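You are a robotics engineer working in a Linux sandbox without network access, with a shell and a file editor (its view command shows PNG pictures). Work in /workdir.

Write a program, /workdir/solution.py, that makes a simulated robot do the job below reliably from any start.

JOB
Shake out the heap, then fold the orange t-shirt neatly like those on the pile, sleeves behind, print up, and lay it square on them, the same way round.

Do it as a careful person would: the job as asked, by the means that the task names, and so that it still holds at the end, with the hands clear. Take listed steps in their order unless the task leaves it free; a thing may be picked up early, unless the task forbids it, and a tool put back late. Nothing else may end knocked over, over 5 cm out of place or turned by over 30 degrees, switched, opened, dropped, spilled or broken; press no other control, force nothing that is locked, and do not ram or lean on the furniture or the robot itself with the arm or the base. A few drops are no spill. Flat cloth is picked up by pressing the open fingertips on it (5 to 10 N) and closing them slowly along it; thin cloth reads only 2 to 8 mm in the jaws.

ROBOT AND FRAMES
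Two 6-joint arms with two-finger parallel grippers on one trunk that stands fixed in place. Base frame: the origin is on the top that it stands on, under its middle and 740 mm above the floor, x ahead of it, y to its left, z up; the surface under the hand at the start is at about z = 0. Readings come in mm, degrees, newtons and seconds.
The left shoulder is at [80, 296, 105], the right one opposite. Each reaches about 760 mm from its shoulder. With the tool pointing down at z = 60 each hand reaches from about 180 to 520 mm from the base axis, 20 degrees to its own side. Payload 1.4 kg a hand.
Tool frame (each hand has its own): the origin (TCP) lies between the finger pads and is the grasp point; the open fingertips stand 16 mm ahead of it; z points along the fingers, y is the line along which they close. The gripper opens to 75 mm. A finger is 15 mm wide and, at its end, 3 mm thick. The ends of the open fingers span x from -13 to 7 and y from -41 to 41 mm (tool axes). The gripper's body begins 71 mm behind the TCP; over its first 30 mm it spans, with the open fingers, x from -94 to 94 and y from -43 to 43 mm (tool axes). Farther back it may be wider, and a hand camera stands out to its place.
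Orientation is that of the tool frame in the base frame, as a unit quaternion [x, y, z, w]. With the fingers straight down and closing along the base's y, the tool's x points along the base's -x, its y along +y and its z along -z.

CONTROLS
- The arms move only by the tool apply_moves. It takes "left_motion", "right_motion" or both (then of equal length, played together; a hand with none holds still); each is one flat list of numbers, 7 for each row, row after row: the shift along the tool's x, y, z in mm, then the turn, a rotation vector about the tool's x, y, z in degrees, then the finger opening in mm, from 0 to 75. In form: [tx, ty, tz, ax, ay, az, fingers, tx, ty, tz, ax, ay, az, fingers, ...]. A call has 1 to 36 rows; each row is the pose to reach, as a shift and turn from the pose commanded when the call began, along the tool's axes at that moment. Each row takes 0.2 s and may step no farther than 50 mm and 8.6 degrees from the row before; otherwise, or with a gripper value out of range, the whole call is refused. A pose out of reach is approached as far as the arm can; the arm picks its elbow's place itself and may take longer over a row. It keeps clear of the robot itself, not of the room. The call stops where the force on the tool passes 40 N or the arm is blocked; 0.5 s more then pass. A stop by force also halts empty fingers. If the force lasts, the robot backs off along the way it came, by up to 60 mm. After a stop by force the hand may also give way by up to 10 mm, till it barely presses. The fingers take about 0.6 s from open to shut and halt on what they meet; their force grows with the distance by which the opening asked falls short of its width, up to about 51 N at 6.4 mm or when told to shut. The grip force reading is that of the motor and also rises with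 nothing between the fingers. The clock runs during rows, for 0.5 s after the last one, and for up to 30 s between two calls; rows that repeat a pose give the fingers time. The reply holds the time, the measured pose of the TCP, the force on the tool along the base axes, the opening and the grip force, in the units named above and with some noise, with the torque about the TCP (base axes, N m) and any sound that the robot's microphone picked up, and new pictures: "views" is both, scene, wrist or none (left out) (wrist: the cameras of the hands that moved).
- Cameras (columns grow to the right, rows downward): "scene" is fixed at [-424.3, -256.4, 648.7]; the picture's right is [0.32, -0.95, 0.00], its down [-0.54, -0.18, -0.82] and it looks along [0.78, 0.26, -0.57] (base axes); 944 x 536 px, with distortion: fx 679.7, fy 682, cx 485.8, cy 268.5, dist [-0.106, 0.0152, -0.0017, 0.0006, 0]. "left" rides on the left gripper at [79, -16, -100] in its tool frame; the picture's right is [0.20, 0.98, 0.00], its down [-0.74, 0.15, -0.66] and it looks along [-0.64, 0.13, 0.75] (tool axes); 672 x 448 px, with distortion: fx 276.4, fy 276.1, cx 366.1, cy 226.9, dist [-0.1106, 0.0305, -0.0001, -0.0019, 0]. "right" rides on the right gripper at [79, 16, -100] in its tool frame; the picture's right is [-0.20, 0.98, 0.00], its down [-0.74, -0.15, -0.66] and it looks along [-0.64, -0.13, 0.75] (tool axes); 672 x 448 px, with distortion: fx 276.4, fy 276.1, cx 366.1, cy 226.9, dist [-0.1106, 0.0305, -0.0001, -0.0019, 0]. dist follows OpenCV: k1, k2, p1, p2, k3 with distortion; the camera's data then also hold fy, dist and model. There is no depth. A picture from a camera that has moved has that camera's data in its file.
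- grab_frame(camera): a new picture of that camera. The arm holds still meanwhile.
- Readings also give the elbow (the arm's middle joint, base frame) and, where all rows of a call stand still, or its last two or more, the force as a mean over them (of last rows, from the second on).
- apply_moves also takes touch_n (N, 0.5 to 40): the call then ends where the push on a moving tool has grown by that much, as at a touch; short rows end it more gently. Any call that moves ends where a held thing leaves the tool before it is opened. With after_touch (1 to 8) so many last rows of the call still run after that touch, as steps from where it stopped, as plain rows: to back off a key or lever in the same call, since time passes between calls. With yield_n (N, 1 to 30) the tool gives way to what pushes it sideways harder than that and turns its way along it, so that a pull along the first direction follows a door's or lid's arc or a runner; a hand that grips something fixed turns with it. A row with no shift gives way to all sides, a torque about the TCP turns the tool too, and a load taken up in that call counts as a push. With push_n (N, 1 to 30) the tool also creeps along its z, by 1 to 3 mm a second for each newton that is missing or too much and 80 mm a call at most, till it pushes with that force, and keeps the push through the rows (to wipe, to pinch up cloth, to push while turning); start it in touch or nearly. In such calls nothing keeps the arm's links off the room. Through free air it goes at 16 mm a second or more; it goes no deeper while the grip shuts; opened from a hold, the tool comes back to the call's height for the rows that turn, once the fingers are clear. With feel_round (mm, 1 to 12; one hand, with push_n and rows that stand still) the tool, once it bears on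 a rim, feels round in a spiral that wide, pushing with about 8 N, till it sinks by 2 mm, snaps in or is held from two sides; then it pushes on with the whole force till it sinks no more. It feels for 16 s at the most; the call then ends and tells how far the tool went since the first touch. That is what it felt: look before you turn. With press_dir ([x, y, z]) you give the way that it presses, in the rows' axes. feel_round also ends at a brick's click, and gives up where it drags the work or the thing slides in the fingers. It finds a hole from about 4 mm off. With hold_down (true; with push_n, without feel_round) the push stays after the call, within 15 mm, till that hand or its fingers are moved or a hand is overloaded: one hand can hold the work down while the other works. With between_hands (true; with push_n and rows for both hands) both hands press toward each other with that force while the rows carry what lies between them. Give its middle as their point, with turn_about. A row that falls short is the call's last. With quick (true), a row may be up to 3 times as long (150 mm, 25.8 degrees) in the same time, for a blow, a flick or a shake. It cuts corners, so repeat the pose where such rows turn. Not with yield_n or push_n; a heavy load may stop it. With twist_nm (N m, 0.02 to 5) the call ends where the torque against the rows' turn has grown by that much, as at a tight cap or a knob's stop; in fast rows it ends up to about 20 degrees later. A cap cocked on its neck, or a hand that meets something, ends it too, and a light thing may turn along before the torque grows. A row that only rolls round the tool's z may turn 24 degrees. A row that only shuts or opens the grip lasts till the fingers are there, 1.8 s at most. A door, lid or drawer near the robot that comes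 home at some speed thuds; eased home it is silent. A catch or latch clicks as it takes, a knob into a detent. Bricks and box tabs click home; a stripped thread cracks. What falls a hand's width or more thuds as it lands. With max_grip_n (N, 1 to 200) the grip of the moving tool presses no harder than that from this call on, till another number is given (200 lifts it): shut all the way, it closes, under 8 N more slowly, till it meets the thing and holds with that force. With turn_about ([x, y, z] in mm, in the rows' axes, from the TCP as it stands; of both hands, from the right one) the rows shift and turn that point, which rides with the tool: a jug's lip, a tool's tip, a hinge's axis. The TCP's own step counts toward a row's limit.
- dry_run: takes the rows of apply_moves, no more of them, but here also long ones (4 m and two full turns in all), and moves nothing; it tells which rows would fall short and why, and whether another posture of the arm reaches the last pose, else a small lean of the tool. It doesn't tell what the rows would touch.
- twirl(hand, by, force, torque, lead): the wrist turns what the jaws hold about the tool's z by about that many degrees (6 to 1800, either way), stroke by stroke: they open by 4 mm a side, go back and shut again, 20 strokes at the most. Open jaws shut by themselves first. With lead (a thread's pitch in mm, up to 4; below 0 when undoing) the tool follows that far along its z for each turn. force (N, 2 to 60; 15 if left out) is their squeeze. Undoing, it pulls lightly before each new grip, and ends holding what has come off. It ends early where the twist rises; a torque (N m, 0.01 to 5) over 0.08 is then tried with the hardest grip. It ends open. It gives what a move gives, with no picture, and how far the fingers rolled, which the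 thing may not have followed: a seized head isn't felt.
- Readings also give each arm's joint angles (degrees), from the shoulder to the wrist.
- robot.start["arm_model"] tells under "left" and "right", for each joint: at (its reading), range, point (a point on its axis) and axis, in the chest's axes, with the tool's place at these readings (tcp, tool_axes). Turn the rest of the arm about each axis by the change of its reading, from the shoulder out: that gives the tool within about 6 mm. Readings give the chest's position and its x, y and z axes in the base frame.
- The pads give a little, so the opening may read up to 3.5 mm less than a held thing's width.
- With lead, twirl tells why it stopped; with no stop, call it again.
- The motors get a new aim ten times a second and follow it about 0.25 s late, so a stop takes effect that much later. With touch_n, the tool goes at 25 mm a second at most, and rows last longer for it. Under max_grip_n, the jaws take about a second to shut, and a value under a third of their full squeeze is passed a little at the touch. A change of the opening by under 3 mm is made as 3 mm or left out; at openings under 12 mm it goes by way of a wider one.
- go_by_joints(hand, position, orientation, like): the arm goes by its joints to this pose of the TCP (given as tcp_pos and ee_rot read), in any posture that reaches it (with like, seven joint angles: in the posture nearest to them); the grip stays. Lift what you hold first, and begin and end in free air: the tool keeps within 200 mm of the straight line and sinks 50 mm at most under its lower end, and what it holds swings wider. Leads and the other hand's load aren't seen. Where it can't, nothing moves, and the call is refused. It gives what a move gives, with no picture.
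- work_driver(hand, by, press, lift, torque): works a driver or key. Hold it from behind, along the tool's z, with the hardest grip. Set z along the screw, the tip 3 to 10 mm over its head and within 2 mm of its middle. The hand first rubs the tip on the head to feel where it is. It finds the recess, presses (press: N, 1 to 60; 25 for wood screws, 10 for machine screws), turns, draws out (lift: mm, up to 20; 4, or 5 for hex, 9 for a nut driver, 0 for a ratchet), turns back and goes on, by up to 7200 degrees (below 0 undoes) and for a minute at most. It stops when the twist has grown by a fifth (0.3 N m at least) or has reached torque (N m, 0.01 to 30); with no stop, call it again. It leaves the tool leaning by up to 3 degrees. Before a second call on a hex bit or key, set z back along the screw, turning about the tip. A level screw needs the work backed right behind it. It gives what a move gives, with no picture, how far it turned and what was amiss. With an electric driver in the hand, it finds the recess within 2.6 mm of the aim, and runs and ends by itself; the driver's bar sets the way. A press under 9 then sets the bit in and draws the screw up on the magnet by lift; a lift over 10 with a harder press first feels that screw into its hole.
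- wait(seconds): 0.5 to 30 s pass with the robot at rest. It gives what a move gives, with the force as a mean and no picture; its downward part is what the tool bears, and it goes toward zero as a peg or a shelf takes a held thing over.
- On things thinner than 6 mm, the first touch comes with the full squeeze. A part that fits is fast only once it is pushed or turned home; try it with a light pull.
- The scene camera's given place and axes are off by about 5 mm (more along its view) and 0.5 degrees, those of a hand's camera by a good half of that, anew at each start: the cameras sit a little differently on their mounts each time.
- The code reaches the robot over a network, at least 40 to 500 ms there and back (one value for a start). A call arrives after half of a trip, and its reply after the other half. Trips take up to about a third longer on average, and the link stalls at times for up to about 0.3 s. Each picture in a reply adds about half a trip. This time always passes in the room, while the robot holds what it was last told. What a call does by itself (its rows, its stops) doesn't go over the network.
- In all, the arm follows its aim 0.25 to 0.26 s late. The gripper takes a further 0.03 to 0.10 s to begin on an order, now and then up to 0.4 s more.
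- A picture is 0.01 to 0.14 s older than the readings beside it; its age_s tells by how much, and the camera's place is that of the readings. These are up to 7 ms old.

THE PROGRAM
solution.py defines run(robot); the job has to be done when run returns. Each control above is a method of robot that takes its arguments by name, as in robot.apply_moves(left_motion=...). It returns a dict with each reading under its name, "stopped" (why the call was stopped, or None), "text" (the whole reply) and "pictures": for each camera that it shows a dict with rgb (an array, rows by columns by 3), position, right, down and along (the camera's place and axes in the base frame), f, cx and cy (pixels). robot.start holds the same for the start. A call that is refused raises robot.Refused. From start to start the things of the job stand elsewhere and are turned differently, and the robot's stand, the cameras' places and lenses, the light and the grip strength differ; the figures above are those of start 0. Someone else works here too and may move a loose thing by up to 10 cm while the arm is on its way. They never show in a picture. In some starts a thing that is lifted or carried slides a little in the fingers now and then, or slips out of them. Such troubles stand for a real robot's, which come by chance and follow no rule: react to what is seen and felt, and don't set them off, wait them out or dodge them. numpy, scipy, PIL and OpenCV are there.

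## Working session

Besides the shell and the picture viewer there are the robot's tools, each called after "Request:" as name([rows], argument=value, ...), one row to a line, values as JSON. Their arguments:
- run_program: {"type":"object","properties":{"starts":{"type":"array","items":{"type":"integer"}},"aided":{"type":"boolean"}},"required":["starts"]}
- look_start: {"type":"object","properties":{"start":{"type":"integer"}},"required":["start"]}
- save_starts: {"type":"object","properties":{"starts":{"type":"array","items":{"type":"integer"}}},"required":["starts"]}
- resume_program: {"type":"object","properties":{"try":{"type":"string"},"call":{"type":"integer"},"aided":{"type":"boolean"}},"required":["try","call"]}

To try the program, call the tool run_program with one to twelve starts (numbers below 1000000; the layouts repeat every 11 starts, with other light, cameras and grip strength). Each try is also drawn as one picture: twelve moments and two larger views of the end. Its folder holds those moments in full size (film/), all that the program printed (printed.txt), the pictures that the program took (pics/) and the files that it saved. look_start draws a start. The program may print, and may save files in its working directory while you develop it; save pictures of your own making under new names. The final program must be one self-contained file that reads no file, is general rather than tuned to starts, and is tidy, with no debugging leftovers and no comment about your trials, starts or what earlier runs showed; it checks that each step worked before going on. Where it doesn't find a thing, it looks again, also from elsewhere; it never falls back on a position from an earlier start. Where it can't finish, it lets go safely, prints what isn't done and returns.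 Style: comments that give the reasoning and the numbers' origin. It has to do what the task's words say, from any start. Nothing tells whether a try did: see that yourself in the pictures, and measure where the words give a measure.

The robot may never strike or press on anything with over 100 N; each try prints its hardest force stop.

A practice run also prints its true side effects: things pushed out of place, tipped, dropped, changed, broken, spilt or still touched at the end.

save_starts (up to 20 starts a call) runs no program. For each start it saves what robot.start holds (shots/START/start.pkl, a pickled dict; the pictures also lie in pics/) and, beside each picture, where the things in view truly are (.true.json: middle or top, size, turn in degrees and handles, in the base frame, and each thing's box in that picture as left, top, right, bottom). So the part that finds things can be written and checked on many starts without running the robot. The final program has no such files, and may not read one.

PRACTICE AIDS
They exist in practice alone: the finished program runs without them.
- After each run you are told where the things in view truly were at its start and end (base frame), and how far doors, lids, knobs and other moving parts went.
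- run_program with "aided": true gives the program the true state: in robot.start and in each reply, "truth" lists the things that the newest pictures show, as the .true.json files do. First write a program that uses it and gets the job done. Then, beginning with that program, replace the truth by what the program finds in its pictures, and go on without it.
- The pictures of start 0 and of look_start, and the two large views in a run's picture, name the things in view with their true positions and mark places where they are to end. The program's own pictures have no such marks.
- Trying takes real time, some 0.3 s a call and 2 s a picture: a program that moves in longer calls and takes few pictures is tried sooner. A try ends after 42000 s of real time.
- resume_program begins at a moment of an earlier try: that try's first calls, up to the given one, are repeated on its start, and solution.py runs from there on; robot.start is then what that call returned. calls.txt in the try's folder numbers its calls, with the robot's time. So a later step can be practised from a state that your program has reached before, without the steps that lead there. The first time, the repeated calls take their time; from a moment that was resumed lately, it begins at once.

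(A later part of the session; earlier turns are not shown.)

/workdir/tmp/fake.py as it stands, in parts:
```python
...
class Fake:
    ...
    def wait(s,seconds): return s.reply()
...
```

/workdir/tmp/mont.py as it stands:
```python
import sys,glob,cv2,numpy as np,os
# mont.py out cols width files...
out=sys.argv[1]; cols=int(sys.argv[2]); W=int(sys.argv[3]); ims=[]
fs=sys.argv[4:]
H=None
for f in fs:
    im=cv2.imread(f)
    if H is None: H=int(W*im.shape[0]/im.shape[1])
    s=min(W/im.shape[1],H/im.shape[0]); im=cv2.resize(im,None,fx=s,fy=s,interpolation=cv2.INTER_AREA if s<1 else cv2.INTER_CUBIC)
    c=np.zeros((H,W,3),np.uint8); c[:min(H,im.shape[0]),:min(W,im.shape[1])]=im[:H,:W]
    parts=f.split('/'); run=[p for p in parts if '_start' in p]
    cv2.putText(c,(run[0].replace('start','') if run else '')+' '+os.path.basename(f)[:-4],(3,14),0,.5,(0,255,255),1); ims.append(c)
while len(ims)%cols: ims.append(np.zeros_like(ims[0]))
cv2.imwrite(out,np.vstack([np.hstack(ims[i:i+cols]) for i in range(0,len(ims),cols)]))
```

Request:
run_program(starts=[0,2,3,5,6,7,8,9,10,11,13,15], aided=true)

```text
start 0: the program ran to its end; ended at 273 s after 117 calls; force stops 0; side effects: none; picture: runs/013_start0/film.png
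truly, at the start (base frame, mm): small orange t-shirt middle [188.0, -86.0, 22.0], its own corners (two of the hem, then the upper outer ends) [[276.0, -80.0, 2.0], [216.0, -10.0, 10.0], [134.0, 6.0, 15.0], [207.0, -190.0, 1.0]], the middle of its top edge [96.0, -26.0, 7.0], 23% lying open; folded blue t-shirt middle [179.0, -508.0, 30.0], turned -112.0 degrees; folded grey t-shirt middle [178.0, -517.0, 10.0], turned -115.0 degrees
truly, at the end (base frame, mm): small orange t-shirt middle [161.0, 31.0, 15.0], its own corners (two of the hem, then the upper outer ends) [[158.0, -187.0, 2.0], [240.0, -96.0, 6.0], [191.0, 154.0, 5.0], [162.0, 94.0, 9.0]], the middle of its top edge [158.0, 182.0, 32.0], 39% lying open; folded blue t-shirt middle [179.0, -508.0, 30.0], turned -112.0 degrees; folded grey t-shirt middle [178.0, -517.0, 10.0], turned -115.0 degrees
 "solution.py", line 1234, in experiment
    fold_all(w, w.shake_out(w.survey(10)), spy, var, centre, c)
                ~~~~~~~~~~~^^^^^^^^^^^^^^
  File "solution.py", line 1012, in shake_out
    raise Trouble("the shirt could not be laid flat")
<run_path>.Trouble: the shirt could not be laid flat

start 2: the program ran to its end; ended at 238 s after 103 calls; force stops 1, the hardest at 49 N; side effects: none; picture: runs/013_start2/film.png
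truly, at the start (base frame, mm): small orange t-shirt middle [171.0, -87.0, 22.0], its own corners (two of the hem, then the upper outer ends) [[167.0, 1.0, 2.0], [95.0, -57.0, 10.0], [78.0, -138.0, 15.0], [275.0, -70.0, 1.0]], the middle of its top edge [109.0, -178.0, 7.0], 24% lying open; folded blue t-shirt middle [134.0, -521.0, 30.0], turned -76.0 degrees; folded grey t-shirt middle [141.0, -522.0, 10.0], turned -79.0 degrees
truly, at the end (base frame, mm): small orange t-shirt middle [193.0, 4.0, 16.0], its own corners (two of the hem, then the upper outer ends) [[332.0, -119.0, 2.0], [252.0, 116.0, 5.0], [185.0, 188.0, 2.0], [185.0, -197.0, 10.0]], the middle of its top edge [191.0, 23.0, 10.0], 40% lying open; folded blue t-shirt middle [134.0, -521.0, 30.0], turned -76.0 degrees; folded grey t-shirt middle [141.0, -522.0, 10.0], turned -79.0 degrees
 "solution.py", line 1234, in experiment
    fold_all(w, w.shake_out(w.survey(10)), spy, var, centre, c)
                ~~~~~~~~~~~^^^^^^^^^^^^^^
  File "solution.py", line 1012, in shake_out
    raise Trouble("the shirt could not be laid flat")
<run_path>.Trouble: the shirt could not be laid flat

start 3: the program ran to its end; ended at 287 s after 126 calls; force stops 0; side effects: none; picture: runs/013_start3/film.png
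truly, at the start (base frame, mm): small orange t-shirt middle [189.0, -86.0, 22.0], its own corners (two of the hem, then the upper outer ends) [[277.0, -90.0, 2.0], [225.0, -14.0, 10.0], [145.0, 11.0, 15.0], [197.0, -192.0, 1.0]], the middle of its top edge [103.0, -18.0, 7.0], 24% lying open; folded blue t-shirt middle [114.0, -507.0, 30.0], turned -99.0 degrees; folded grey t-shirt middle [117.0, -515.0, 10.0], turned -102.0 degrees
truly, at the end (base frame, mm): small orange t-shirt middle [178.0, -4.0, 13.0], its own corners (two of the hem, then the upper outer ends) [[195.0, -208.0, 2.0], [251.0, 14.0, 2.0], [205.0, 208.0, 9.0], [278.0, -115.0, 7.0]], the middle of its top edge [172.0, 95.0, 1.0], 34% lying open; folded blue t-shirt middle [114.0, -507.0, 30.0], turned -99.0 degrees; folded grey t-shirt middle [117.0, -515.0, 10.0], turned -102.0 degrees
 "solution.py", line 1234, in experiment
    fold_all(w, w.shake_out(w.survey(10)), spy, var, centre, c)
                ~~~~~~~~~~~^^^^^^^^^^^^^^
  File "solution.py", line 1012, in shake_out
    raise Trouble("the shirt could not be laid flat")
<run_path>.Trouble: the shirt could not be laid flat

start 5: the program ran to its end; ended at 171 s after 72 calls; force stops 0; side effects: rag tee is still touched; picture: runs/013_start5/film.png
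truly, at the start (base frame, mm): small orange t-shirt middle [169.0, -89.0, 22.0], its own corners (two of the hem, then the upper outer ends) [[147.0, -4.0, 2.0], [89.0, -75.0, 10.0], [89.0, -159.0, 15.0], [268.0, -50.0, 1.0]], the middle of its top edge [128.0, -191.0, 7.0], 24% lying open; folded blue t-shirt middle [220.0, -482.0, 30.0], turned -88.0 degrees; folded grey t-shirt middle [227.0, -488.0, 10.0], turned -90.0 degrees
truly, at the end (base frame, mm): small orange t-shirt middle [150.0, 11.0, 207.0], its own corners (two of the hem, then the upper outer ends) [[162.0, 201.0, 87.0], [138.0, 188.0, 268.0], [106.0, -77.0, 205.0], [196.0, -74.0, 11.0]], the middle of its top edge [151.0, -158.0, 230.0], 19% lying open
^^^^^^^^^^^^^^^^^^^^^^^^^^^^^^^^^^^^^^^^^^^^
  File "solution.py", line 690, in go
    raise Trouble("a move was cut short: " + why)
<run_path>.Trouble: a move was cut short: stopped in row 5 (left hand): the arm was blocked (forearm on something outside); the commanded pose is now the measured one

start 6: the program ran to its end; ended at 263 s after 103 calls; force stops 0; side effects: none; picture: runs/013_start6/film.png
truly, at the start (base frame, mm): small orange t-shirt middle [172.0, -86.0, 22.0], its own corners (two of the hem, then the upper outer ends) [[186.0, 2.0, 2.0], [104.0, -41.0, 10.0], [71.0, -118.0, 15.0], [278.0, -89.0, 1.0]], the middle of its top edge [95.0, -163.0, 7.0], 24% lying open; folded blue t-shirt middle [151.0, -509.0, 30.0], turned -91.0 degrees; folded grey t-shirt middle [157.0, -516.0, 10.0], turned -93.0 degrees
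truly, at the end (base frame, mm): small orange t-shirt middle [220.0, 5.0, 12.0], its own corners (two of the hem, then the upper outer ends) [[198.0, 231.0, 2.0], [298.0, 32.0, 22.0], [187.0, -223.0, 17.0], [272.0, 128.0, 1.0]], the middle of its top edge [250.0, -90.0, 2.0], 40% lying open; folded blue t-shirt middle [151.0, -509.0, 30.0], turned -91.0 degrees
 "solution.py", line 1234, in experiment
    fold_all(w, w.shake_out(w.survey(10)), spy, var, centre, c)
                ~~~~~~~~~~~^^^^^^^^^^^^^^
  File "solution.py", line 1012, in shake_out
    raise Trouble("the shirt could not be laid flat")
<run_path>.Trouble: the shirt could not be laid flat

start 7: the program ran to its end; ended at 323 s after 119 calls; force stops 0; side effects: none; picture: runs/013_start7/film.png
truly, at the start (base frame, mm): small orange t-shirt middle [169.0, -89.0, 22.0], its own corners (two of the hem, then the upper outer ends) [[148.0, -3.0, 2.0], [89.0, -74.0, 10.0], [88.0, -158.0, 15.0], [268.0, -51.0, 1.0]], the middle of its top edge [127.0, -190.0, 7.0], 24% lying open; folded blue t-shirt middle [131.0, -514.0, 30.0], turned -84.0 degrees; folded grey t-shirt middle [138.0, -518.0, 10.0], turned -87.0 degrees
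truly, at the end (base frame, mm): small orange t-shirt middle [292.0, -3.0, 9.0], its own corners (two of the hem, then the upper outer ends) [[121.0, 125.0, 2.0], [185.0, -113.0, 2.0], [357.0, -187.0, 1.0], [334.0, 194.0, 18.0]], the middle of its top edge [346.0, -4.0, 7.0], 71% lying open
 "solution.py", line 1234, in experiment
    fold_all(w, w.shake_out(w.survey(10)), spy, var, centre, c)
                ~~~~~~~~~~~^^^^^^^^^^^^^^
  File "solution.py", line 1012, in shake_out
    raise Trouble("the shirt could not be laid flat")
<run_path>.Trouble: the shirt could not be laid flat

start 8: the program ran to its end; ended at 262 s after 107 calls; force stops 0; side effects: none; picture: runs/013_start8/film.png
truly, at the start (base frame, mm): small orange t-shirt middle [168.0, -93.0, 22.0], its own corners (two of the hem, then the upper outer ends) [[121.0, -17.0, 2.0], [88.0, -103.0, 10.0], [112.0, -183.0, 15.0], [251.0, -26.0, 1.0]], the middle of its top edge [159.0, -202.0, 7.0], 24% lying open; folded blue t-shirt middle [184.0, -505.0, 30.0], turned -87.0 degrees; folded grey t-shirt middle [191.0, -511.0, 10.0], turned -89.0 degrees
truly, at the end (base frame, mm): small orange t-shirt middle [267.0, -4.0, 10.0], its own corners (two of the hem, then the upper outer ends) [[392.0, 112.0, 10.0], [389.0, -113.0, 34.0], [236.0, -94.0, 1.0], [176.0, 161.0, 1.0]], the middle of its top edge [139.0, -51.0, 2.0], 67% lying open; folded blue t-shirt middle [184.0, -505.0, 30.0], turned -87.0 degrees; folded grey t-shirt middle [191.0, -511.0, 10.0], turned -89.0 degrees
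 "solution.py", line 1234, in experiment
    fold_all(w, w.shake_out(w.survey(10)), spy, var, centre, c)
                ~~~~~~~~~~~^^^^^^^^^^^^^^
  File "solution.py", line 1012, in shake_out
    raise Trouble("the shirt could not be laid flat")
<run_path>.Trouble: the shirt could not be laid flat

start 9: the program ran to its end; ended at 271 s after 115 calls; force stops 0; side effects: none; picture: runs/013_start9/film.png
truly, at the start (base frame, mm): small orange t-shirt middle [186.0, -106.0, 22.0], its own corners (two of the hem, then the upper outer ends) [[156.0, -189.0, 2.0], [244.0, -162.0, 10.0], [291.0, -94.0, 15.0], [82.0, -82.0, 1.0]], the middle of its top edge [277.0, -45.0, 7.0], 24% lying open; folded blue t-shirt middle [219.0, -471.0, 30.0], turned -95.0 degrees; folded grey t-shirt middle [223.0, -478.0, 10.0], turned -98.0 degrees
truly, at the end (base frame, mm): small orange t-shirt middle [248.0, -6.0, 13.0], its own corners (two of the hem, then the upper outer ends) [[243.0, -222.0, 2.0], [298.0, -56.0, 2.0], [167.0, 194.0, 4.0], [173.0, -16.0, 1.0]], the middle of its top edge [328.0, 101.0, 13.0], 44% lying open; folded blue t-shirt middle [219.0, -471.0, 30.0], turned -95.0 degrees; folded grey t-shirt middle [223.0, -478.0, 10.0], turned -98.0 degrees
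 "solution.py", line 1234, in experiment
    fold_all(w, w.shake_out(w.survey(10)), spy, var, centre, c)
                ~~~~~~~~~~~^^^^^^^^^^^^^^
  File "solution.py", line 1012, in shake_out
    raise Trouble("the shirt could not be laid flat")
<run_path>.Trouble: the shirt could not be laid flat

start 10: the program ran to its end; ended at 273 s after 110 calls; force stops 0; side effects: none; picture: runs/013_start10/film.png
truly, at the start (base frame, mm): small orange t-shirt middle [179.0, -107.0, 22.0], its own corners (two of the hem, then the upper outer ends) [[109.0, -161.0, 2.0], [197.0, -186.0, 10.0], [274.0, -154.0, 15.0], [105.0, -32.0, 1.0]], the middle of its top edge [288.0, -105.0, 7.0], 24% lying open; folded blue t-shirt middle [80.0, -512.0, 30.0], turned -76.0 degrees; folded grey t-shirt middle [87.0, -513.0, 10.0], turned -78.0 degrees
truly, at the end (base frame, mm): small orange t-shirt middle [275.0, -15.0, 9.0], its own corners (two of the hem, then the upper outer ends) [[408.0, 148.0, 2.0], [395.0, -115.0, 2.0], [201.0, -130.0, 1.0], [202.0, 157.0, 2.0]], the middle of its top edge [127.0, -43.0, 2.0], 68% lying open
 "solution.py", line 1234, in experiment
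    fold_all(w, w.shake_out(w.survey(10)), spy, var, centre, c)
                ~~~~~~~~~~~^^^^^^^^^^^^^^
  File "solution.py", line 1012, in shake_out
    raise Trouble("the shirt could not be laid flat")
<run_path>.Trouble: the shirt could not be laid flat

start 11: the program ran to its end; ended at 262 s after 111 calls; force stops 0; side effects: none; picture: runs/013_start11/film.png
truly, at the start (base frame, mm): small orange t-shirt middle [188.0, -86.0, 22.0], its own corners (two of the hem, then the upper outer ends) [[276.0, -80.0, 2.0], [216.0, -10.0, 10.0], [134.0, 6.0, 15.0], [207.0, -190.0, 1.0]], the middle of its top edge [96.0, -26.0, 7.0], 23% lying open; folded blue t-shirt middle [179.0, -508.0, 30.0], turned -112.0 degrees; folded grey t-shirt middle [178.0, -517.0, 10.0], turned -115.0 degrees
truly, at the end (base frame, mm): small orange t-shirt middle [286.0, 94.0, 20.0], its own corners (two of the hem, then the upper outer ends) [[278.0, 130.0, 6.0], [315.0, 94.0, 5.0], [262.0, -110.0, 1.0], [243.0, 213.0, 23.0]], the middle of its top edge [281.0, 25.0, 21.0], 32% lying open; folded blue t-shirt middle [179.0, -508.0, 30.0], turned -112.0 degrees; folded grey t-shirt middle [178.0, -517.0, 10.0], turned -115.0 degrees
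 "solution.py", line 1234, in experiment
    fold_all(w, w.shake_out(w.survey(10)), spy, var, centre, c)
                ~~~~~~~~~~~^^^^^^^^^^^^^^
  File "solution.py", line 1012, in shake_out
    raise Trouble("the shirt could not be laid flat")
<run_path>.Trouble: the shirt could not be laid flat

start 13: the program ran to its end; ended at 248 s after 97 calls; force stops 0; side effects: none; picture: runs/013_start13/film.png
truly, at the start (base frame, mm): small orange t-shirt middle [171.0, -87.0, 22.0], its own corners (two of the hem, then the upper outer ends) [[167.0, 1.0, 2.0], [95.0, -57.0, 10.0], [78.0, -138.0, 15.0], [275.0, -70.0, 1.0]], the middle of its top edge [109.0, -178.0, 7.0], 24% lying open; folded blue t-shirt middle [134.0, -521.0, 30.0], turned -76.0 degrees; folded grey t-shirt middle [141.0, -522.0, 10.0], turned -79.0 degrees
truly, at the end (base frame, mm): small orange t-shirt middle [290.0, -67.0, 18.0], its own corners (two of the hem, then the upper outer ends) [[293.0, 48.0, 2.0], [236.0, 9.0, 10.0], [285.0, -211.0, 3.0], [234.0, 76.0, 8.0]], the middle of its top edge [230.0, -143.0, 2.0], 35% lying open
 "solution.py", line 1234, in experiment
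    fold_all(w, w.shake_out(w.survey(10)), spy, var, centre, c)
                ~~~~~~~~~~~^^^^^^^^^^^^^^
  File "solution.py", line 1012, in shake_out
    raise Trouble("the shirt could not be laid flat")
<run_path>.Trouble: the shirt could not be laid flat

start 15: the program ran to its end; ended at 249 s after 104 calls; force stops 0; side effects: none; picture: runs/013_start15/film.png
truly, at the start (base frame, mm): small orange t-shirt middle [168.0, -92.0, 22.0], its own corners (two of the hem, then the upper outer ends) [[125.0, -14.0, 2.0], [87.0, -98.0, 10.0], [107.0, -179.0, 15.0], [254.0, -30.0, 1.0]], the middle of its top edge [153.0, -201.0, 7.0], 24% lying open; folded blue t-shirt middle [214.0, -496.0, 30.0], turned -69.0 degrees; folded grey t-shirt middle [221.0, -496.0, 10.0], turned -72.0 degrees
truly, at the end (base frame, mm): small orange t-shirt middle [315.0, -29.0, 11.0], its own corners (two of the hem, then the upper outer ends) [[194.0, 127.0, 5.0], [245.0, -143.0, 1.0], [357.0, -174.0, 1.0], [375.0, 140.0, 1.0]], the middle of its top edge [404.0, -83.0, 2.0], 53% lying open; folded blue t-shirt middle [214.0, -496.0, 30.0], turned -69.0 degrees; folded grey t-shirt middle [221.0, -496.0, 10.0], turned -72.0 degrees
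 "solution.py", line 1234, in experiment
    fold_all(w, w.shake_out(w.survey(10)), spy, var, centre, c)
                ~~~~~~~~~~~^^^^^^^^^^^^^^
  File "solution.py", line 1012, in shake_out
    raise Trouble("the shirt could not be laid flat")
<run_path>.Trouble: the shirt could not be laid flat
```

```bash
cd /workdir; for s in 0 2 3 5 6 7 8 9 10 11 13 15; do echo "== $s"; grep -E "^  (after|flat|notch)|TROUBLE|^span|^  view" runs/013_start$s/log.txt | sed -e 's/(\[array.*\], /(/' | cut -c1-110 | tr '\n' ';' | sed -e 's/  */ /g' -e 's/area [0-9]* unseen [0-9.]*//g'; echo; done
```

```text
== 0
 view 1 pile call 19 ; after None hem 12.0 W 0 area 28028 ends 221 None; view 2 trail call 23 ; after trail hem 6.9 W 225 area 42488 ends 425 None; view 3 spread call 34 ;span 431.40983668310776; notch 4; after spread hem 4.1 W 279 area 60308 ends 460 (False); view 4 spread call 46 ;span 437.2964560360439; notch 10; after spread hem 5.8 W 290 area 50036 ends 460 (True); view 5 lay365 call 58 ;span 214.42152199497633; flat: yoke 6.2 hem 5.4 W 240 print 0 ; after hem hem 5.4 W 240 area 85196 ends 420 None; view 6 trail call 73 ; after trail hem 4.9 W 272 area 38340 ends 336 None; view 7 trail call 84 ; after trail again hem 6.5 W 261 area 48096 ends 405 None; view 8 spread call 95 ;span 401.9392104694813; notch 18; after spread hem 7.7 W 223 area 46660 ends 434 (False); view 9 spread call 109 ;span 348.1624675140015;
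== 2
 view 1 pile call 19 ; after None hem 5.0 W 235 area 28356 ends 244 None; view 2 trail call 23 ;TROUBLE a move was cut short: stopped in row 18 (left hand): the force on the tool passed its limit at 49 N (t; after None hem 6.2 W 244 area 28624 ends 298 None; view 3 trail call 37 ; after trail hem 7.2 W 281 area 50052 ends 430 None; view 4 spread call 48 ;TROUBLE the left hand holds no cloth; after None hem 12.0 W 0 area 18672 ends 172 None; view 5 trail call 59 ; after trail hem 3.9 W 255 area 31972 ends 268 None; view 6 trail call 70 ; after trail again hem 7.9 W 243 area 51980 ends 444 None; view 7 spread call 83 ;span 430.1406450937422; notch 5; after spread hem 6.1 W 237 area 48824 ends 464 (False); view 8 spread call 95 ;span 398.0825158145372;
== 3
 view 1 pile call 19 ; after None hem 12.0 W 0 area 28252 ends 224 None; view 2 trail call 23 ; after trail hem 8.3 W 256 area 41780 ends 389 None; view 3 trail call 34 ; after trail again hem 6.1 W 257 area 44732 ends 451 None; view 4 spread call 45 ;span 432.43501255136795; notch 22; after spread hem 5.2 W 282 area 51036 ends 481 (False); view 5 spread call 57 ;span 427.76767951408675; notch 6; after spread hem 7.5 W 290 area 47964 ends 446 (True); view 6 lay365 call 69 ;span 270.4111933498487; flat: yoke 2.2 hem 3.9 W 276 print 2348 ; after hem hem 3.9 W 276 area 74848 ends 366 None; view 7 lay335 call 82 ;span 226.1544154879859; flat: yoke 3.7 hem 4.1 W 283 print 0 ; after shoulders hem 4.1 W 283 area 93292 ends 437 None; view 8 trail call 95 ; after trail hem 6.6 W 270 area 37096 ends 430 None; view 9 spread call 106 ;span 426.6836885701344; notch 13; after spread hem 6.8 W 290 area 42908 ends 452 (False); view 10 spread call 118 ;span 399.1381410883033;
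== 5
 view 1 pile call 19 ; after None hem 4.7 W 235 area 28396 ends 246 None; view 2 trail call 23 ; after trail hem 7.5 W 292 area 53348 ends 438 None; view 3 spread call 34 ;span 426.5165518590098; notch 3; after spread hem 2.2 W 291 area 69704 ends 454 (False); view 4 lay365 call 49 ;span 268.1425710908057; flat: yoke 2.6 hem 3.1 W 276 print 3900 [13. 16.6]; view 5 faceup call 62 ;span 315.59984992677886;
== 6
 view 1 pile call 19 ; after None hem 4.7 W 229 area 27764 ends 239 None; view 2 trail call 23 ; after trail hem 5.3 W 249 area 47172 ends 375 None; view 3 trail call 36 ; after trail again hem 5.9 W 252 area 51316 ends 391 None; view 4 spread call 47 ;span 416.9553327523013; notch 25; after spread hem 7.0 W 262 area 55636 ends 436 (False); view 5 spread call 59 ;span 421.91511028875686; notch 13; after spread hem 3.4 W 267 area 41200 ends 466 (True); view 6 lay365 call 71 ;span 271.1503612397342; flat: yoke 3.7 hem 6.3 W 280 print 0 ; after hem hem 4.0 W 225 area 68716 ends 367 None; view 7 trail call 84 ; after trail hem 6.0 W 257 area 42044 ends 436 None; view 8 spread call 95 ;span 431.5548215991337;
== 7
 view 1 pile call 19 ; after None hem 5.2 W 236 area 28388 ends 246 None; view 2 trail call 23 ; after trail hem 7.8 W 232 area 41472 ends 367 None; view 3 trail call 34 ; after trail again hem 6.1 W 289 area 50192 ends 460 None; view 4 spread call 45 ;span 435.8820937607023; notch 26; after spread hem 7.9 W 285 area 52944 ends 488 (False); view 5 spread call 57 ;span 433.0636890601529; notch 3; after spread hem 2.2 W 288 area 59836 ends 434 (True); view 6 lay365 call 69 ;span 266.6655337439681; flat: yoke 3.7 hem 2.3 W 283 print 0 ; after hem hem 2.3 W 283 area 93828 ends 404 None; view 7 lay365 call 82 ;span 264.9660503093121; flat: yoke 3.0 hem 3.3 W 275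 print 0 ; after hem hem 3.3 W 275 area 92316 ends 404 None; view 8 lay365 call 95 ;span 240.878066101287; flat: yoke 2.2 hem 2.8 W 273 print 0 ; after hem hem 2.8 W 273 area 93916 ends 409 None; view 9 lay335 call 110 ;span 222.80845552284904;
== 8
 view 1 pile call 19 ; after None hem 5.2 W 244 area 29780 ends 252 None; view 2 trail call 23 ; after trail hem 3.7 W 290 area 32936 ends 305 None; view 3 trail call 34 ; after trail again hem 5.7 W 252 area 60376 ends 413 None; view 4 spread call 45 ;span 423.990301667606; notch 4; after spread hem 2.2 W 280 area 59896 ends 430 (False); view 5 lay365 call 57 ;span 258.3442454665121; flat: yoke 2.0 hem 3.2 W 286 print 0 ; after hem hem 3.2 W 286 area 93636 ends 399 None; view 6 lay335 call 70 ;span 226.3338733950864; flat: yoke 4.5 hem 3.9 W 269 print 1540 ; after shoulders hem 3.9 W 270 area 89752 ends 409 None; view 7 lay365 call 83 ;span 250.85513905060967; flat: yoke 5.4 hem 3.4 W 269 print 0 ; after hem hem 3.4 W 269 area 79148 ends 381 None; view 8 lay365 call 98 ;span 230.46568285972864;
== 9
 view 1 pile call 19 ; after None hem 12.0 W 0 area 27376 ends 229 None; view 2 trail call 23 ; after trail hem 12.0 W 0 area 31252 ends 235 None; view 3 trail call 34 ; after trail again hem 5.1 W 224 area 28892 ends 265 None; view 4 trail call 45 ; after trail again hem 6.8 W 273 area 40580 ends 438 None; view 5 spread call 56 ;span 426.35414959625155; notch 17; after spread hem 7.0 W 237 area 39856 ends 474 (False); view 6 spread call 68 ;span 392.73029816527804; notch 3; after spread hem 5.5 W 286 area 56708 ends 431 (True); view 7 lay365 call 82 ;span 200.38295704782956; flat: yoke 5.9 hem 5.4 W 226 print 2688 [44.5 56.5]; after hem hem 5.4 W 226 area 67804 ends 368 None; view 8 trail call 97 ; after trail hem 6.2 W 222 area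 37740 ends 373 None; view 9 trail call 108 ;
== 10
 view 1 pile call 19 ; after None hem 12.0 W 0 area 24912 ends 226 None; view 2 trail call 23 ; after trail hem 5.8 W 228 area 31108 ends 254 None; view 3 trail call 34 ; after trail again hem 7.8 W 273 area 39416 ends 372 None; view 4 spread call 45 ;span 397.8778229377757; notch 11; after spread hem 7.4 W 225 area 51288 ends 446 (False); view 5 spread call 59 ;span 338.88444312617963; notch 3; after spread hem 4.4 W 294 area 76512 ends 445 (False); view 6 spread call 73 ;span 264.265874321496; notch 28; after spread hem 5.3 W 259 area 75320 ends 405 (False); view 7 spread call 87 ;span 315.35349836772565; after spread hem 2.9 W 282 area 74564 ends 407 None; view 8 lay365 call 101 ;span 244.03759615444602;
== 11
 view 1 pile call 19 ; after None hem 12.0 W 0 area 26612 ends 220 None; view 2 trail call 23 ; after trail hem 12.0 W 0 area 28188 ends 211 None; view 3 trail call 34 ; after trail again hem 7.3 W 246 area 41204 ends 415 None; view 4 spread call 45 ;span 425.4894531035267; notch 3; after spread hem 6.2 W 226 area 35004 ends 451 (False); view 5 spread call 57 ;span 321.5202006162408; notch 30; after spread hem 4.1 W 226 area 56704 ends 378 (False); view 6 spread call 71 ;TROUBLE the right hand holds no cloth; after None hem 5.2 W 231 area 27632 ends 244 None; view 7 trail call 82 ; after trail hem 5.2 W 264 area 32336 ends 319 None; view 8 trail call 93 ; after trail again hem 6.8 W 295 area 32612 ends 321 None; view 9 trail call 104 ;
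== 13
 view 1 pile call 19 ; after None hem 4.6 W 237 area 29008 ends 246 None; view 2 trail call 23 ; after trail hem 4.2 W 260 area 41012 ends 338 None; view 3 trail call 34 ; after trail again hem 7.4 W 228 area 46616 ends 409 None; view 4 spread call 45 ;span 426.8500200073649; notch 15; after spread hem 7.1 W 260 area 50244 ends 466 (False); view 5 spread call 57 ;TROUBLE the right hand holds no cloth; after None hem 5.8 W 225 area 32228 ends 287 None; view 6 trail call 68 ; after trail hem 3.8 W 261 area 37112 ends 279 None; view 7 trail call 79 ; after trail again hem 4.7 W 293 area 42208 ends 303 None; view 8 trail call 90 ;
== 15
 view 1 pile call 19 ; after None hem 5.1 W 240 area 29284 ends 251 None; view 2 trail call 23 ; after trail hem 4.8 W 288 area 35588 ends 328 None; view 3 trail call 34 ; after trail again hem 2.9 W 280 area 61748 ends 406 None; view 4 lay365 call 45 ;span 278.18069797110167; flat: yoke 5.8 hem 8.8 W 237 print 0 ; after hem hem 4.9 W 252 area 59212 ends 397 None; view 5 trail call 58 ; after trail hem 7.3 W 269 area 47904 ends 404 None; view 6 spread call 69 ;span 398.96926435647026; notch 21; after spread hem 3.8 W 233 area 62096 ends 438 (False); view 7 spread call 83 ;span 431.0339529318443; notch 11; after spread hem 5.8 W 277 area 46984 ends 450 (True); view 8 lay365 call 95 ;span 273.2059908272191;
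```

```bash
cd /workdir; f=""; for s in 0 2 3 6 7; do n=0; for x in $(ls runs/013_start$s/v*.jpg | grep -v pile); do f="$f $x"; done; done; python3 tmp/mont.py tmp/m.jpg 7 290 $f
```

```text
(no output)
```

View /workdir/tmp/m.jpg

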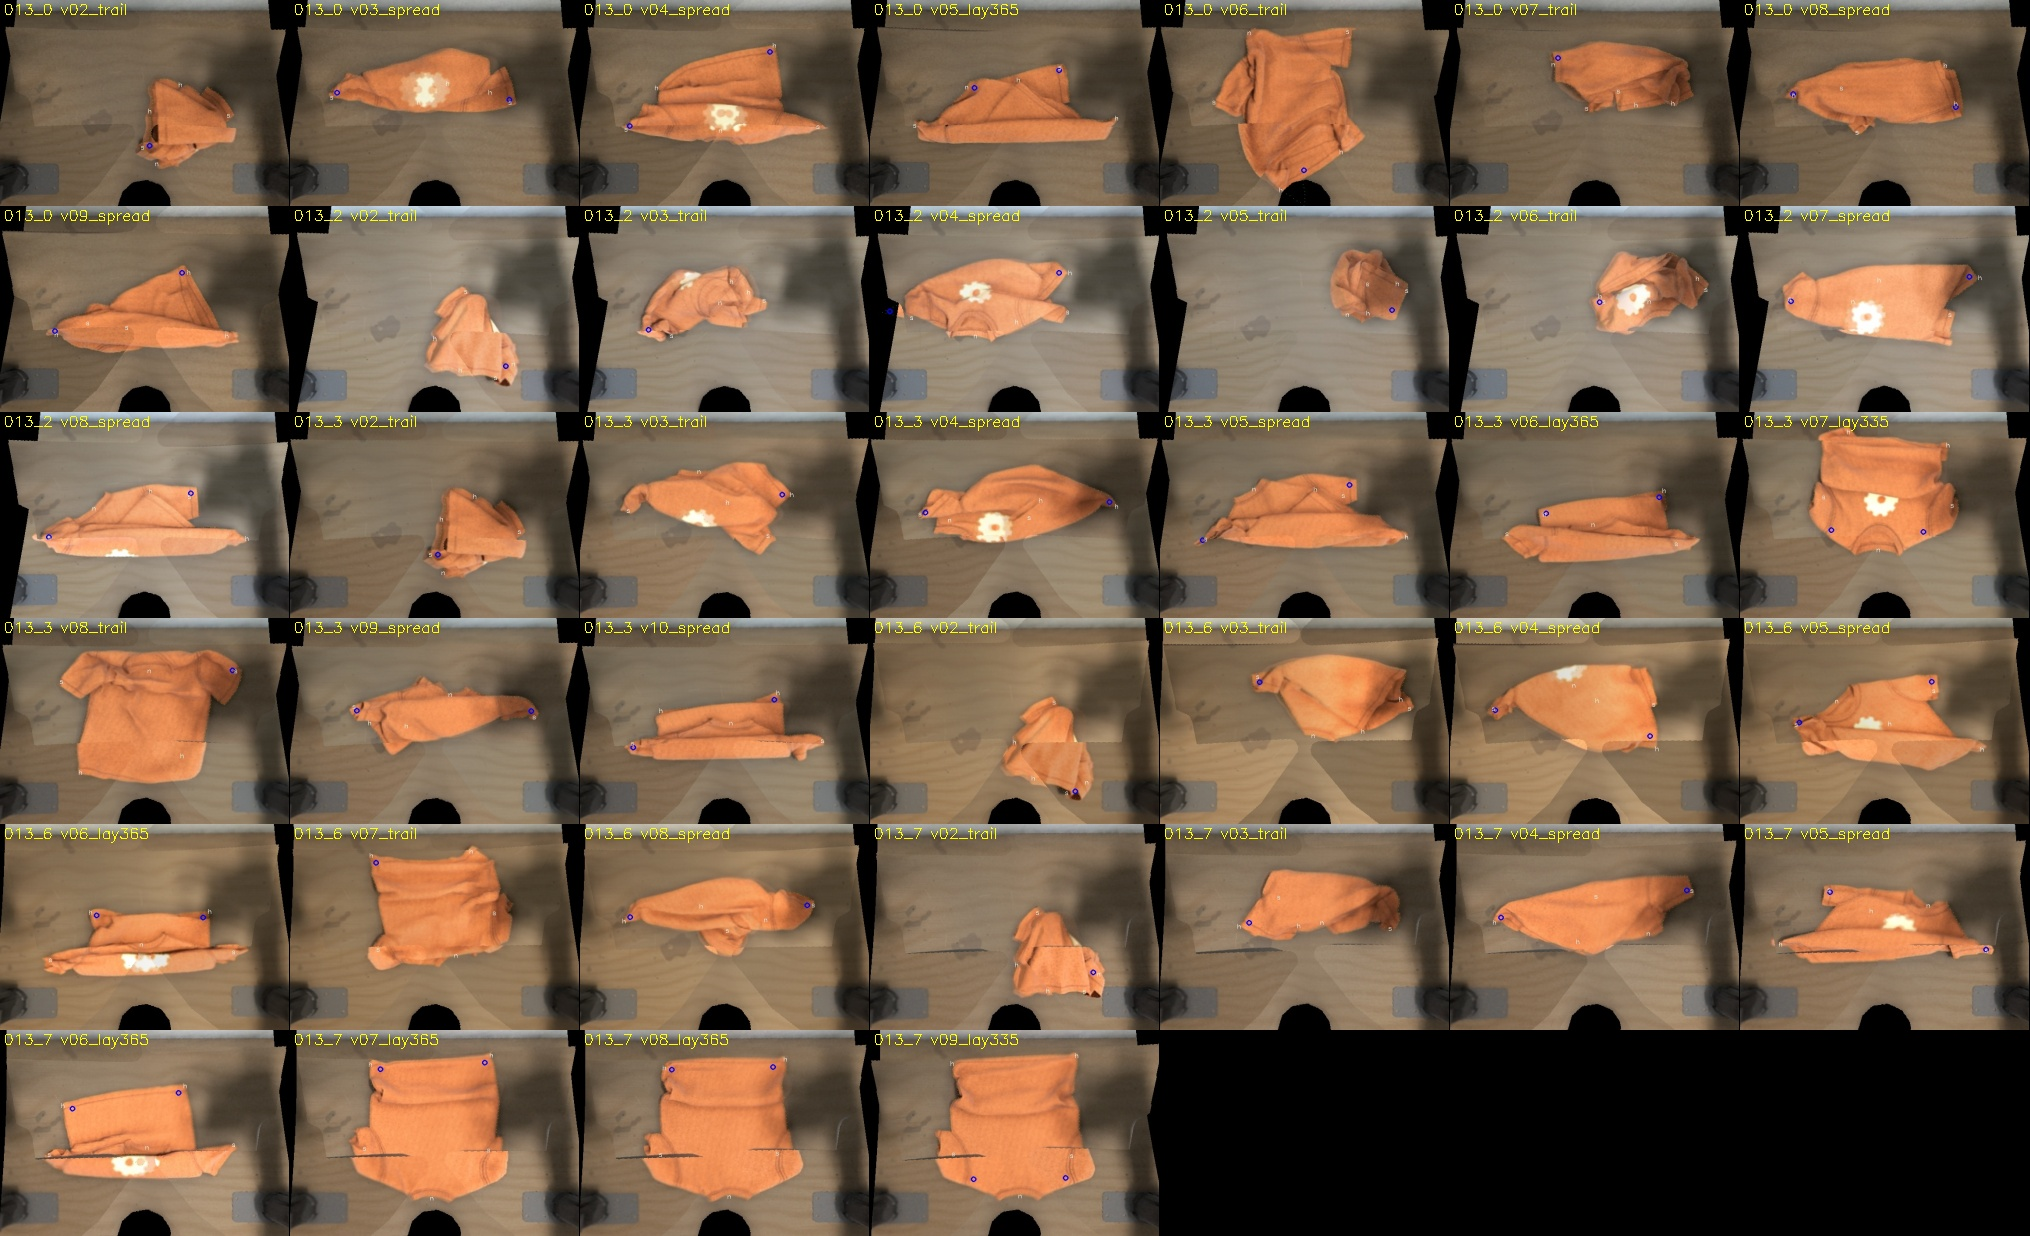

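```bash
cd /workdir; f=""; for s in 5 8 9 10 11 13 15; do for x in $(ls runs/013_start$s/v*.jpg | grep -v -e pile -e v02); do f="$f $x"; done; done; python3 tmp/mont.py tmp/m.jpg 7 290 $f; sed -n '1,200p' runs/013_start7/log.txt | grep -v truth | sed -n '8,62p' | cut -c1-125
```

```text
#13 apply 24 rows t=27.9 wall=61  | l [232. 306. 242.] F[ 1. -2.  2.] o75.0 g0 | r [ 113. -464.  215.] F[ 1.  2. -1.] o75.0 g
#14 wait 0 rows t=29.3 wall=64 
aim cost 722 [  60.8 -494.4  336.7] [ -47.6  -41.   115.6   87.5  101.5 -116.1]
#16 apply 35 rows t=37.9 wall=79  | l [232. 306. 241.] F[ 0. -0. -1.] o75.0 g0 | r [ 126. -468.  220.] F[ 1.  1. -2.] o75.0 g
#17 wait 0 rows t=39.3 wall=82 
aim cost 629 [ 177.7 -474.2  343.3] [-87.4 -37.4 112.   87.3  83.4 116.1]
  view 1 pile call 19 area 0 unseen 0.00
#20 apply 16 rows t=45.0 wall=95  | l [260. 129. 315.] F[ 0.  1. -2.] o75.0 g0 | r [ 259. -128.  314.] F[ 1. -1.  0.] o75.0 g
#21 wait 0 rows t=46.3 wall=97 
  after None hem 5.2 W 236 area 28388 ends 246 None
  view 2 trail call 23 area 28388 unseen 0.00
#24 apply 21 rows t=54.0 wall=117  | l [232. 306. 242.] F[0. 0. 0.] o41.0 g0 | r [ 135. -175.  107.] F[ 0. -1.  0.] o40.0 g0
#25 apply 6 rows t=56.0 wall=171  | r [ 133. -174.   34.] F[ 1.  3. 14.] o40.0 g0
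#26 apply 8 rows t=58.6 wall=326  | r [ 133. -175.   40.] F[-0.  0.  6.] o3.1 g12
#27 apply 17 rows t=62.9 wall=472  | r [252.  46. 498.] F[-0.  1.  1.] o2.7 g8
#28 apply 6 rows t=66.8 wall=561  | r [251.  47. 500.] F[-0. -0. -1.] o2.5 g8
#29 apply 18 rows t=71.3 wall=671  | r [ 254. -215.   37.] F[-0.  0. -0.] o2.5 g7
#30 apply 5 rows t=73.2 wall=713  | r [ 252. -216.  103.] F[-1.  0. -2.] o29.5 g0
#31 apply 16 rows t=77.3 wall=721  | l [260. 129. 314.] F[-1.  1. -1.] o72.9 g0 | r [ 260. -128.  314.] F[ 1.  0. -0.] o74.6 
#32 wait 0 rows t=78.7 wall=726 
  after trail hem 7.8 W 232 area 41472 ends 367 None
  view 3 trail call 34 area 41472 unseen 0.00
#35 apply 24 rows t=86.6 wall=744  | l [245. 127. 107.] F[1. 0. 1.] o40.0 g0 | r [ 232. -305.  241.] F[1. 0. 1.] o40.0 g0
#36 apply 5 rows t=88.5 wall=757  | l [244. 125.  19.] F[-0. -0.  9.] o40.0 g0
#37 apply 8 rows t=91.0 wall=804  | l [244. 126.  18.] F[-2. -0.  7.] o3.2 g15
#38 apply 18 rows t=95.6 wall=884  | l [246. -46. 509.] F[-0.  1. -1.] o3.1 g15
#39 apply 6 rows t=99.3 wall=938  | l [244. -47. 512.] F[ 1. -0. -0.] o3.1 g15
#40 apply 18 rows t=103.9 wall=1011  | l [254. 212.  36.] F[ 1. -1.  0.] o3.1 g15
#41 apply 5 rows t=105.8 wall=1044  | l [253. 214. 102.] F[-2. -0.  0.] o30.1 g0
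#42 apply 16 rows t=110.0 wall=1053  | l [260. 128. 314.] F[1. 0. 0.] o75.0 g0 | r [ 260. -129.  314.] F[-2. -1. -1.] o75.0 g
#43 wait 0 rows t=111.4 wall=1057 
  after trail again hem 6.1 W 289 area 50192 ends 460 None
  view 4 spread call 45 area 50192 unseen 0.00
#46 apply 21 rows t=118.7 wall=1077  | l [255. 214.  76.] F[ 0.  0. -0.] o40.5 g0 | r [ 317. -213.   75.] F[1. 0. 1.] o39.1 g
#47 apply 4 rows t=120.4 wall=1097  | l [256. 214.  17.] F[ 1.  0. 10.] o40.5 g0 | r [ 318. -212.   18.] F[1. 1. 9.] o39.1 g0
#48 apply 8 rows t=122.9 wall=1159  | l [254. 214.  17.] F[-2. -1.  8.] o3.9 g13 | r [ 316. -212.   18.] F[-2.  1.  4.] o3.6 
#49 apply 10 rows t=125.9 wall=1218  | l [267. 209. 361.] F[ 1.  1. -3.] o3.8 g13 | r [ 270. -209.  352.] F[-1. -1. -3.] o3.6
#50 apply 1 rows t=127.5 wall=1241  | l [267. 224. 362.] F[ 0.  0. -3.] o3.8 g13 | r [ 270. -226.  355.] F[-1.  2. -0.] o3.6 
#51 apply 1 rows t=128.7 wall=1259  | l [267. 222. 362.] F[ 2. -0.  1.] o3.8 g13 | r [ 269. -222.  355.] F[ 0.  1. -0.] o3.6 
span 435.8820937607023
#52 apply 16 rows t=132.9 wall=1324  | l [185. 216.  30.] F[ 0. -0.  1.] o3.6 g11 | r [ 185. -219.   31.] F[ 0. -0.  1.] o3.6
#53 apply 5 rows t=134.8 wall=1354  | l [183. 219.  97.] F[-1. -0. -1.] o30.2 g0 | r [ 183. -222.   99.] F[-0.  0. -2.] o30.0
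#54 apply 24 rows t=140.9 wall=1370  | l [260. 128. 314.] F[-1.  0. -0.] o75.0 g0 | r [ 260. -128.  315.] F[1. 0. 1.] o75.0 g
#55 wait 0 rows t=142.3 wall=1373 
  notch 26
  after spread hem 7.9 W 285 area 52944 ends 488 ([array([328., 136.]), array([ 180., -248.])], False)
  view 5 spread call 57 area 52944 unseen 0.00
#58 apply 23 rows t=149.3 wall=1388  | l [313. 120.  78.] F[-0. -0.  0.] o39.8 g0 | r [ 183. -236.   76.] F[ 0. -0.  0.] o40.
#59 apply 4 rows t=151.0 wall=1402  | l [315. 120.  21.] F[ 1. -1.  7.] o39.8 g0 | r [ 184. -234.   17.] F[-2.  1. 10.] o39.8
#60 apply 8 rows t=153.5 wall=1446  | l [311. 121.  21.] F[-0.  1.  6.] o3.8 g8 | r [ 187. -234.   17.] F[0. 1. 8.] o2.9 g18
#61 apply 10 rows t=156.5 wall=1504  | l [270. 181. 361.] F[ 1. -1.  0.] o3.6 g7 | r [ 271. -189.  352.] F[-0. -1. -1.] o2.9 
#62 apply 1 rows t=159.1 wall=1548  | l [267. 220. 363.] F[ 1. -4.  1.] o3.6 g7 | r [ 272. -225.  354.] F[-0.  1.  1.] o2.9 g
#63 apply 1 rows t=160.3 wall=1571  | l [267. 216. 363.] F[-0. -1.  1.] o3.5 g7 | r [ 272. -222.  353.] F[ 0. -1. -2.] o2.9 g
span 433.0636890601529
#64 apply 16 rows t=164.4 wall=1645  | l [184. 211.  31.] F[-0. -0.  1.] o3.5 g7 | r [ 186. -219.   30.] F[ 1.  1. -0.] o2.9 
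```

View /workdir/tmp/m.jpg

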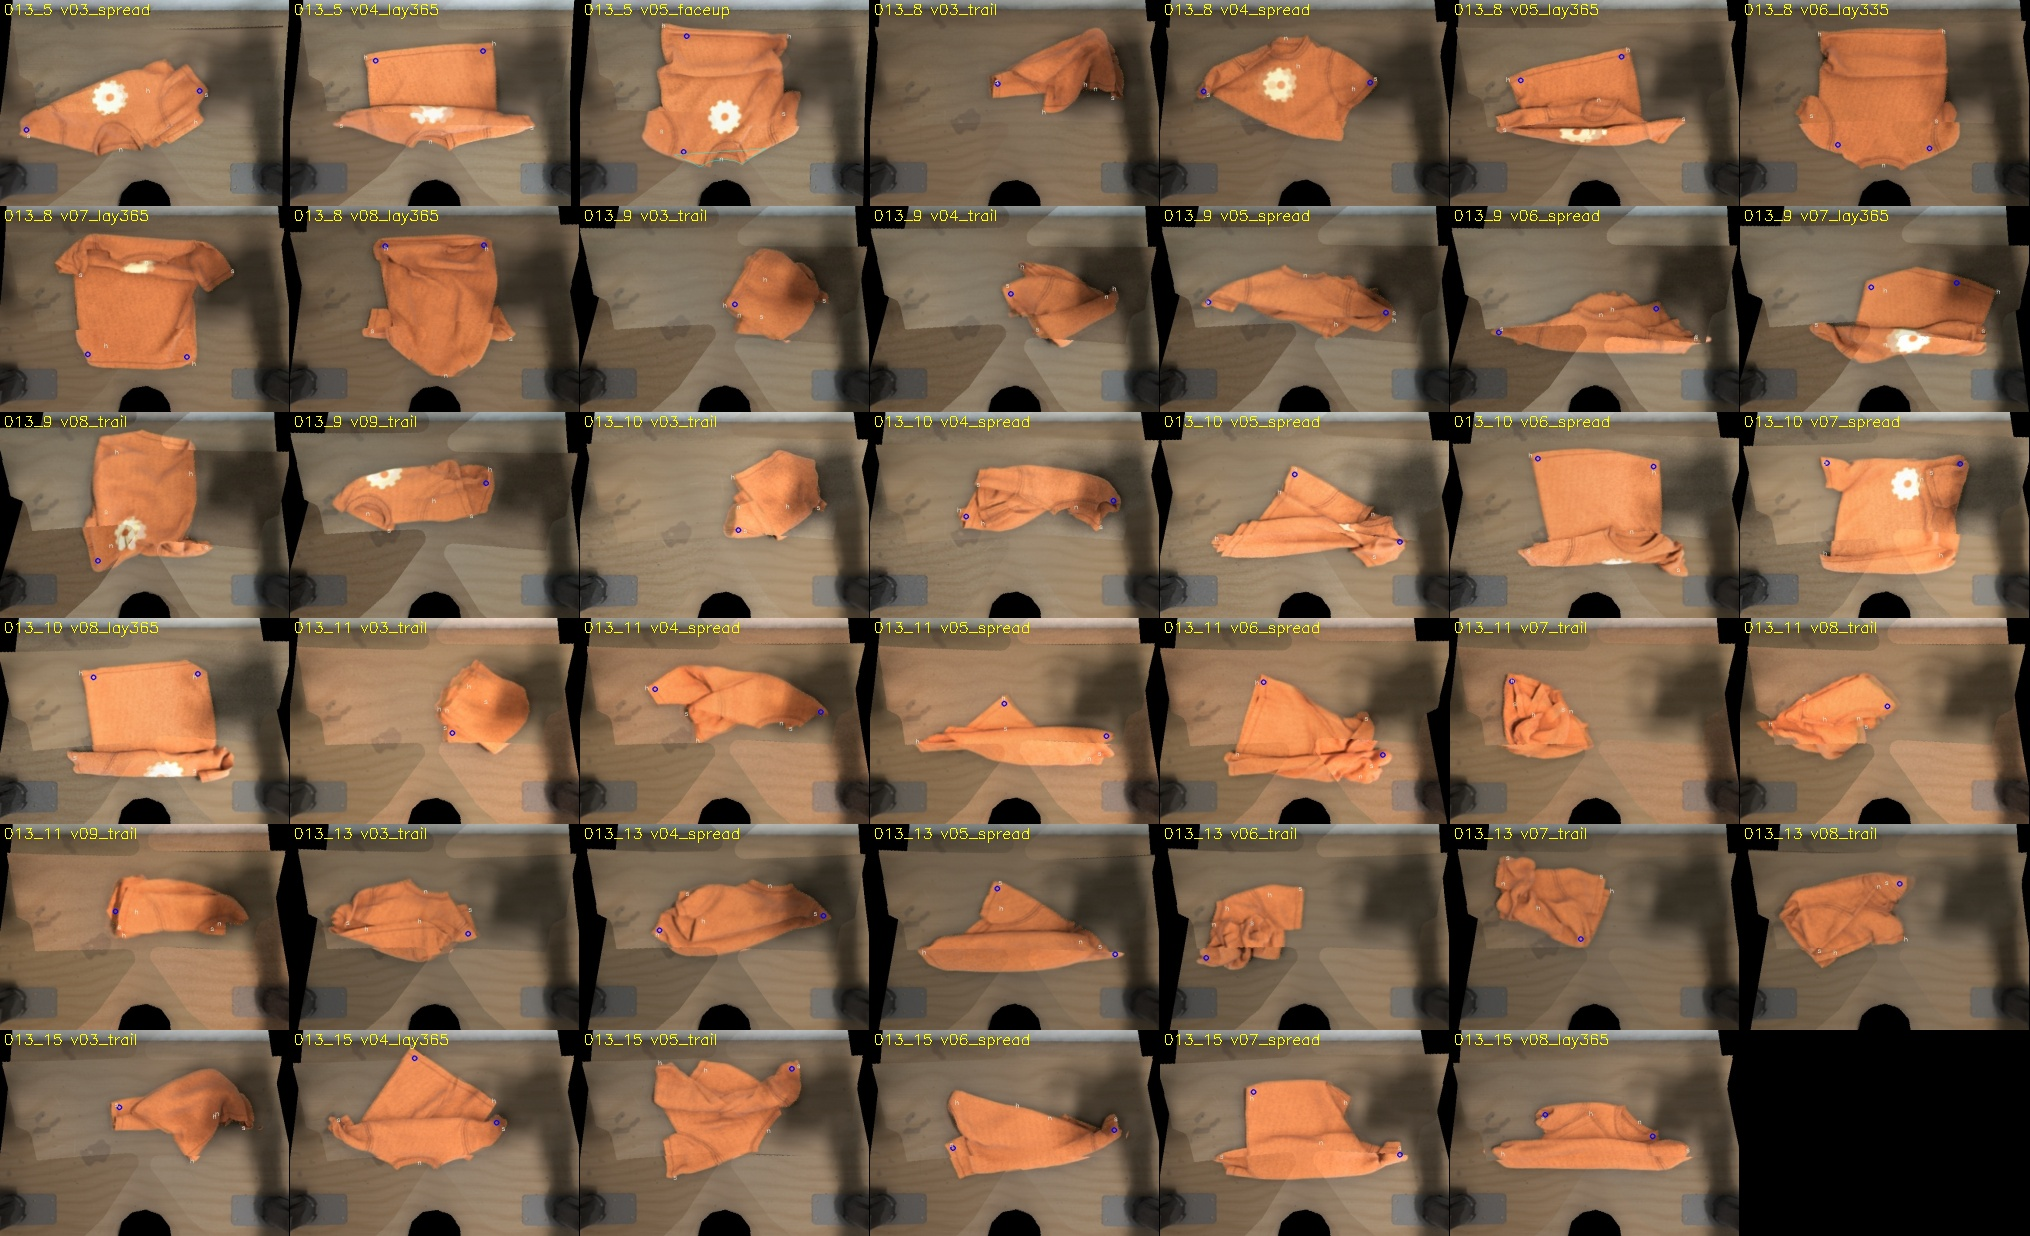

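```bash
cd /workdir; cat > solution.py <<'E'
import time, os
def run(robot):
    t = time.time()
    for i in range(6): robot.wait(seconds=2.0)
    print(os.getcwd(), round(t % 10000), round(time.time() % 10000))
E
grep -v truth runs/013_start5/log.txt | tail -22 | cut -c1-170 | head -16; head -5 runs/013_start5/calls.txt; sed -n '60,66p' runs/013_start5/calls.txt | cut -c1-150
```

```text
#69 apply 4 rows t=168.7 wall=1644  | l [257. 166. 348.] F[ 0. -1. -2.] o3.0 g22 | r [ 250. -168.  353.] F[ 1.  1. -1.] o3.2 g28
#71 apply 18 rows t=171.0 wall=1677 stopped in row 5 (left hand): the arm was blocked (forearm on something outside); the commanded pose is now the measured one | l [145.
Traceback (most recent call last):
  File "solution.py", line 1086, in run
    try: experiment(Spy(robot))
         ~~~~~~~~~~^^^^^^^^^^^^
  File "solution.py", line 1234, in experiment
    fold_all(w, w.shake_out(w.survey(10)), spy, var, centre, c)
    ~~~~~~~~^^^^^^^^^^^^^^^^^^^^^^^^^^^^^^^^^^^^^^^^^^^^^^^^^^^
  File "solution.py", line 1221, in fold_all
    first_fold(w, flat, spy); s = w.survey(6)
    ~~~~~~~~~~^^^^^^^^^^^^^^
  File "solution.py", line 1116, in first_fold
    line.lay([(140, 305), (130, 265), (w.room.far - 62, 10)], 20)
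    ~~~~~~~~^^^^^^^^^^^^^^^^^^^^^^^^^^^^^^^^^^^^^^^^^^^^^^^^^^^^^
  File "solution.py", line 858, in lay
1 0.9 s go_by_joints
2 1.9 s go_by_joints
3 5.6 s apply_moves
4 5.9 s grab_frame
5 6.3 s grab_frame
60 145.0 s wait
61 145.3 s grab_frame
62 145.7 s grab_frame
63 154.4 s apply_moves
64 156.1 s apply_moves
65 158.6 s apply_moves
66 162.9 s apply_moves
```

Request:
resume_program(try="013_start5", call=3, aided=true)

```text
start 5: the program ran to its end; ended at 22 s after 6 calls; force stops 0; side effects: none; picture: runs/014_start5/film.png
truly, at the start (base frame, mm): small orange t-shirt middle [169.0, -89.0, 22.0], its own corners (two of the hem, then the upper outer ends) [[147.0, -4.0, 2.0], [89.0, -75.0, 10.0], [89.0, -159.0, 15.0], [268.0, -50.0, 1.0]], the middle of its top edge [128.0, -191.0, 7.0], 24% lying open; folded blue t-shirt middle [220.0, -482.0, 30.0], turned -88.0 degrees; folded grey t-shirt middle [227.0, -488.0, 10.0], turned -90.0 degrees
truly, at the end (base frame, mm): small orange t-shirt middle [169.0, -89.0, 22.0], its own corners (two of the hem, then the upper outer ends) [[147.0, -4.0, 2.0], [89.0, -75.0, 10.0], [89.0, -159.0, 15.0], [268.0, -50.0, 1.0]], the middle of its top edge [128.0, -191.0, 7.0], 24% lying open; folded blue t-shirt middle [220.0, -482.0, 30.0], turned -88.0 degrees; folded grey t-shirt middle [227.0, -488.0, 10.0], turned -90.0 degrees
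/workdir/runs/014_start5 1762 1794
```

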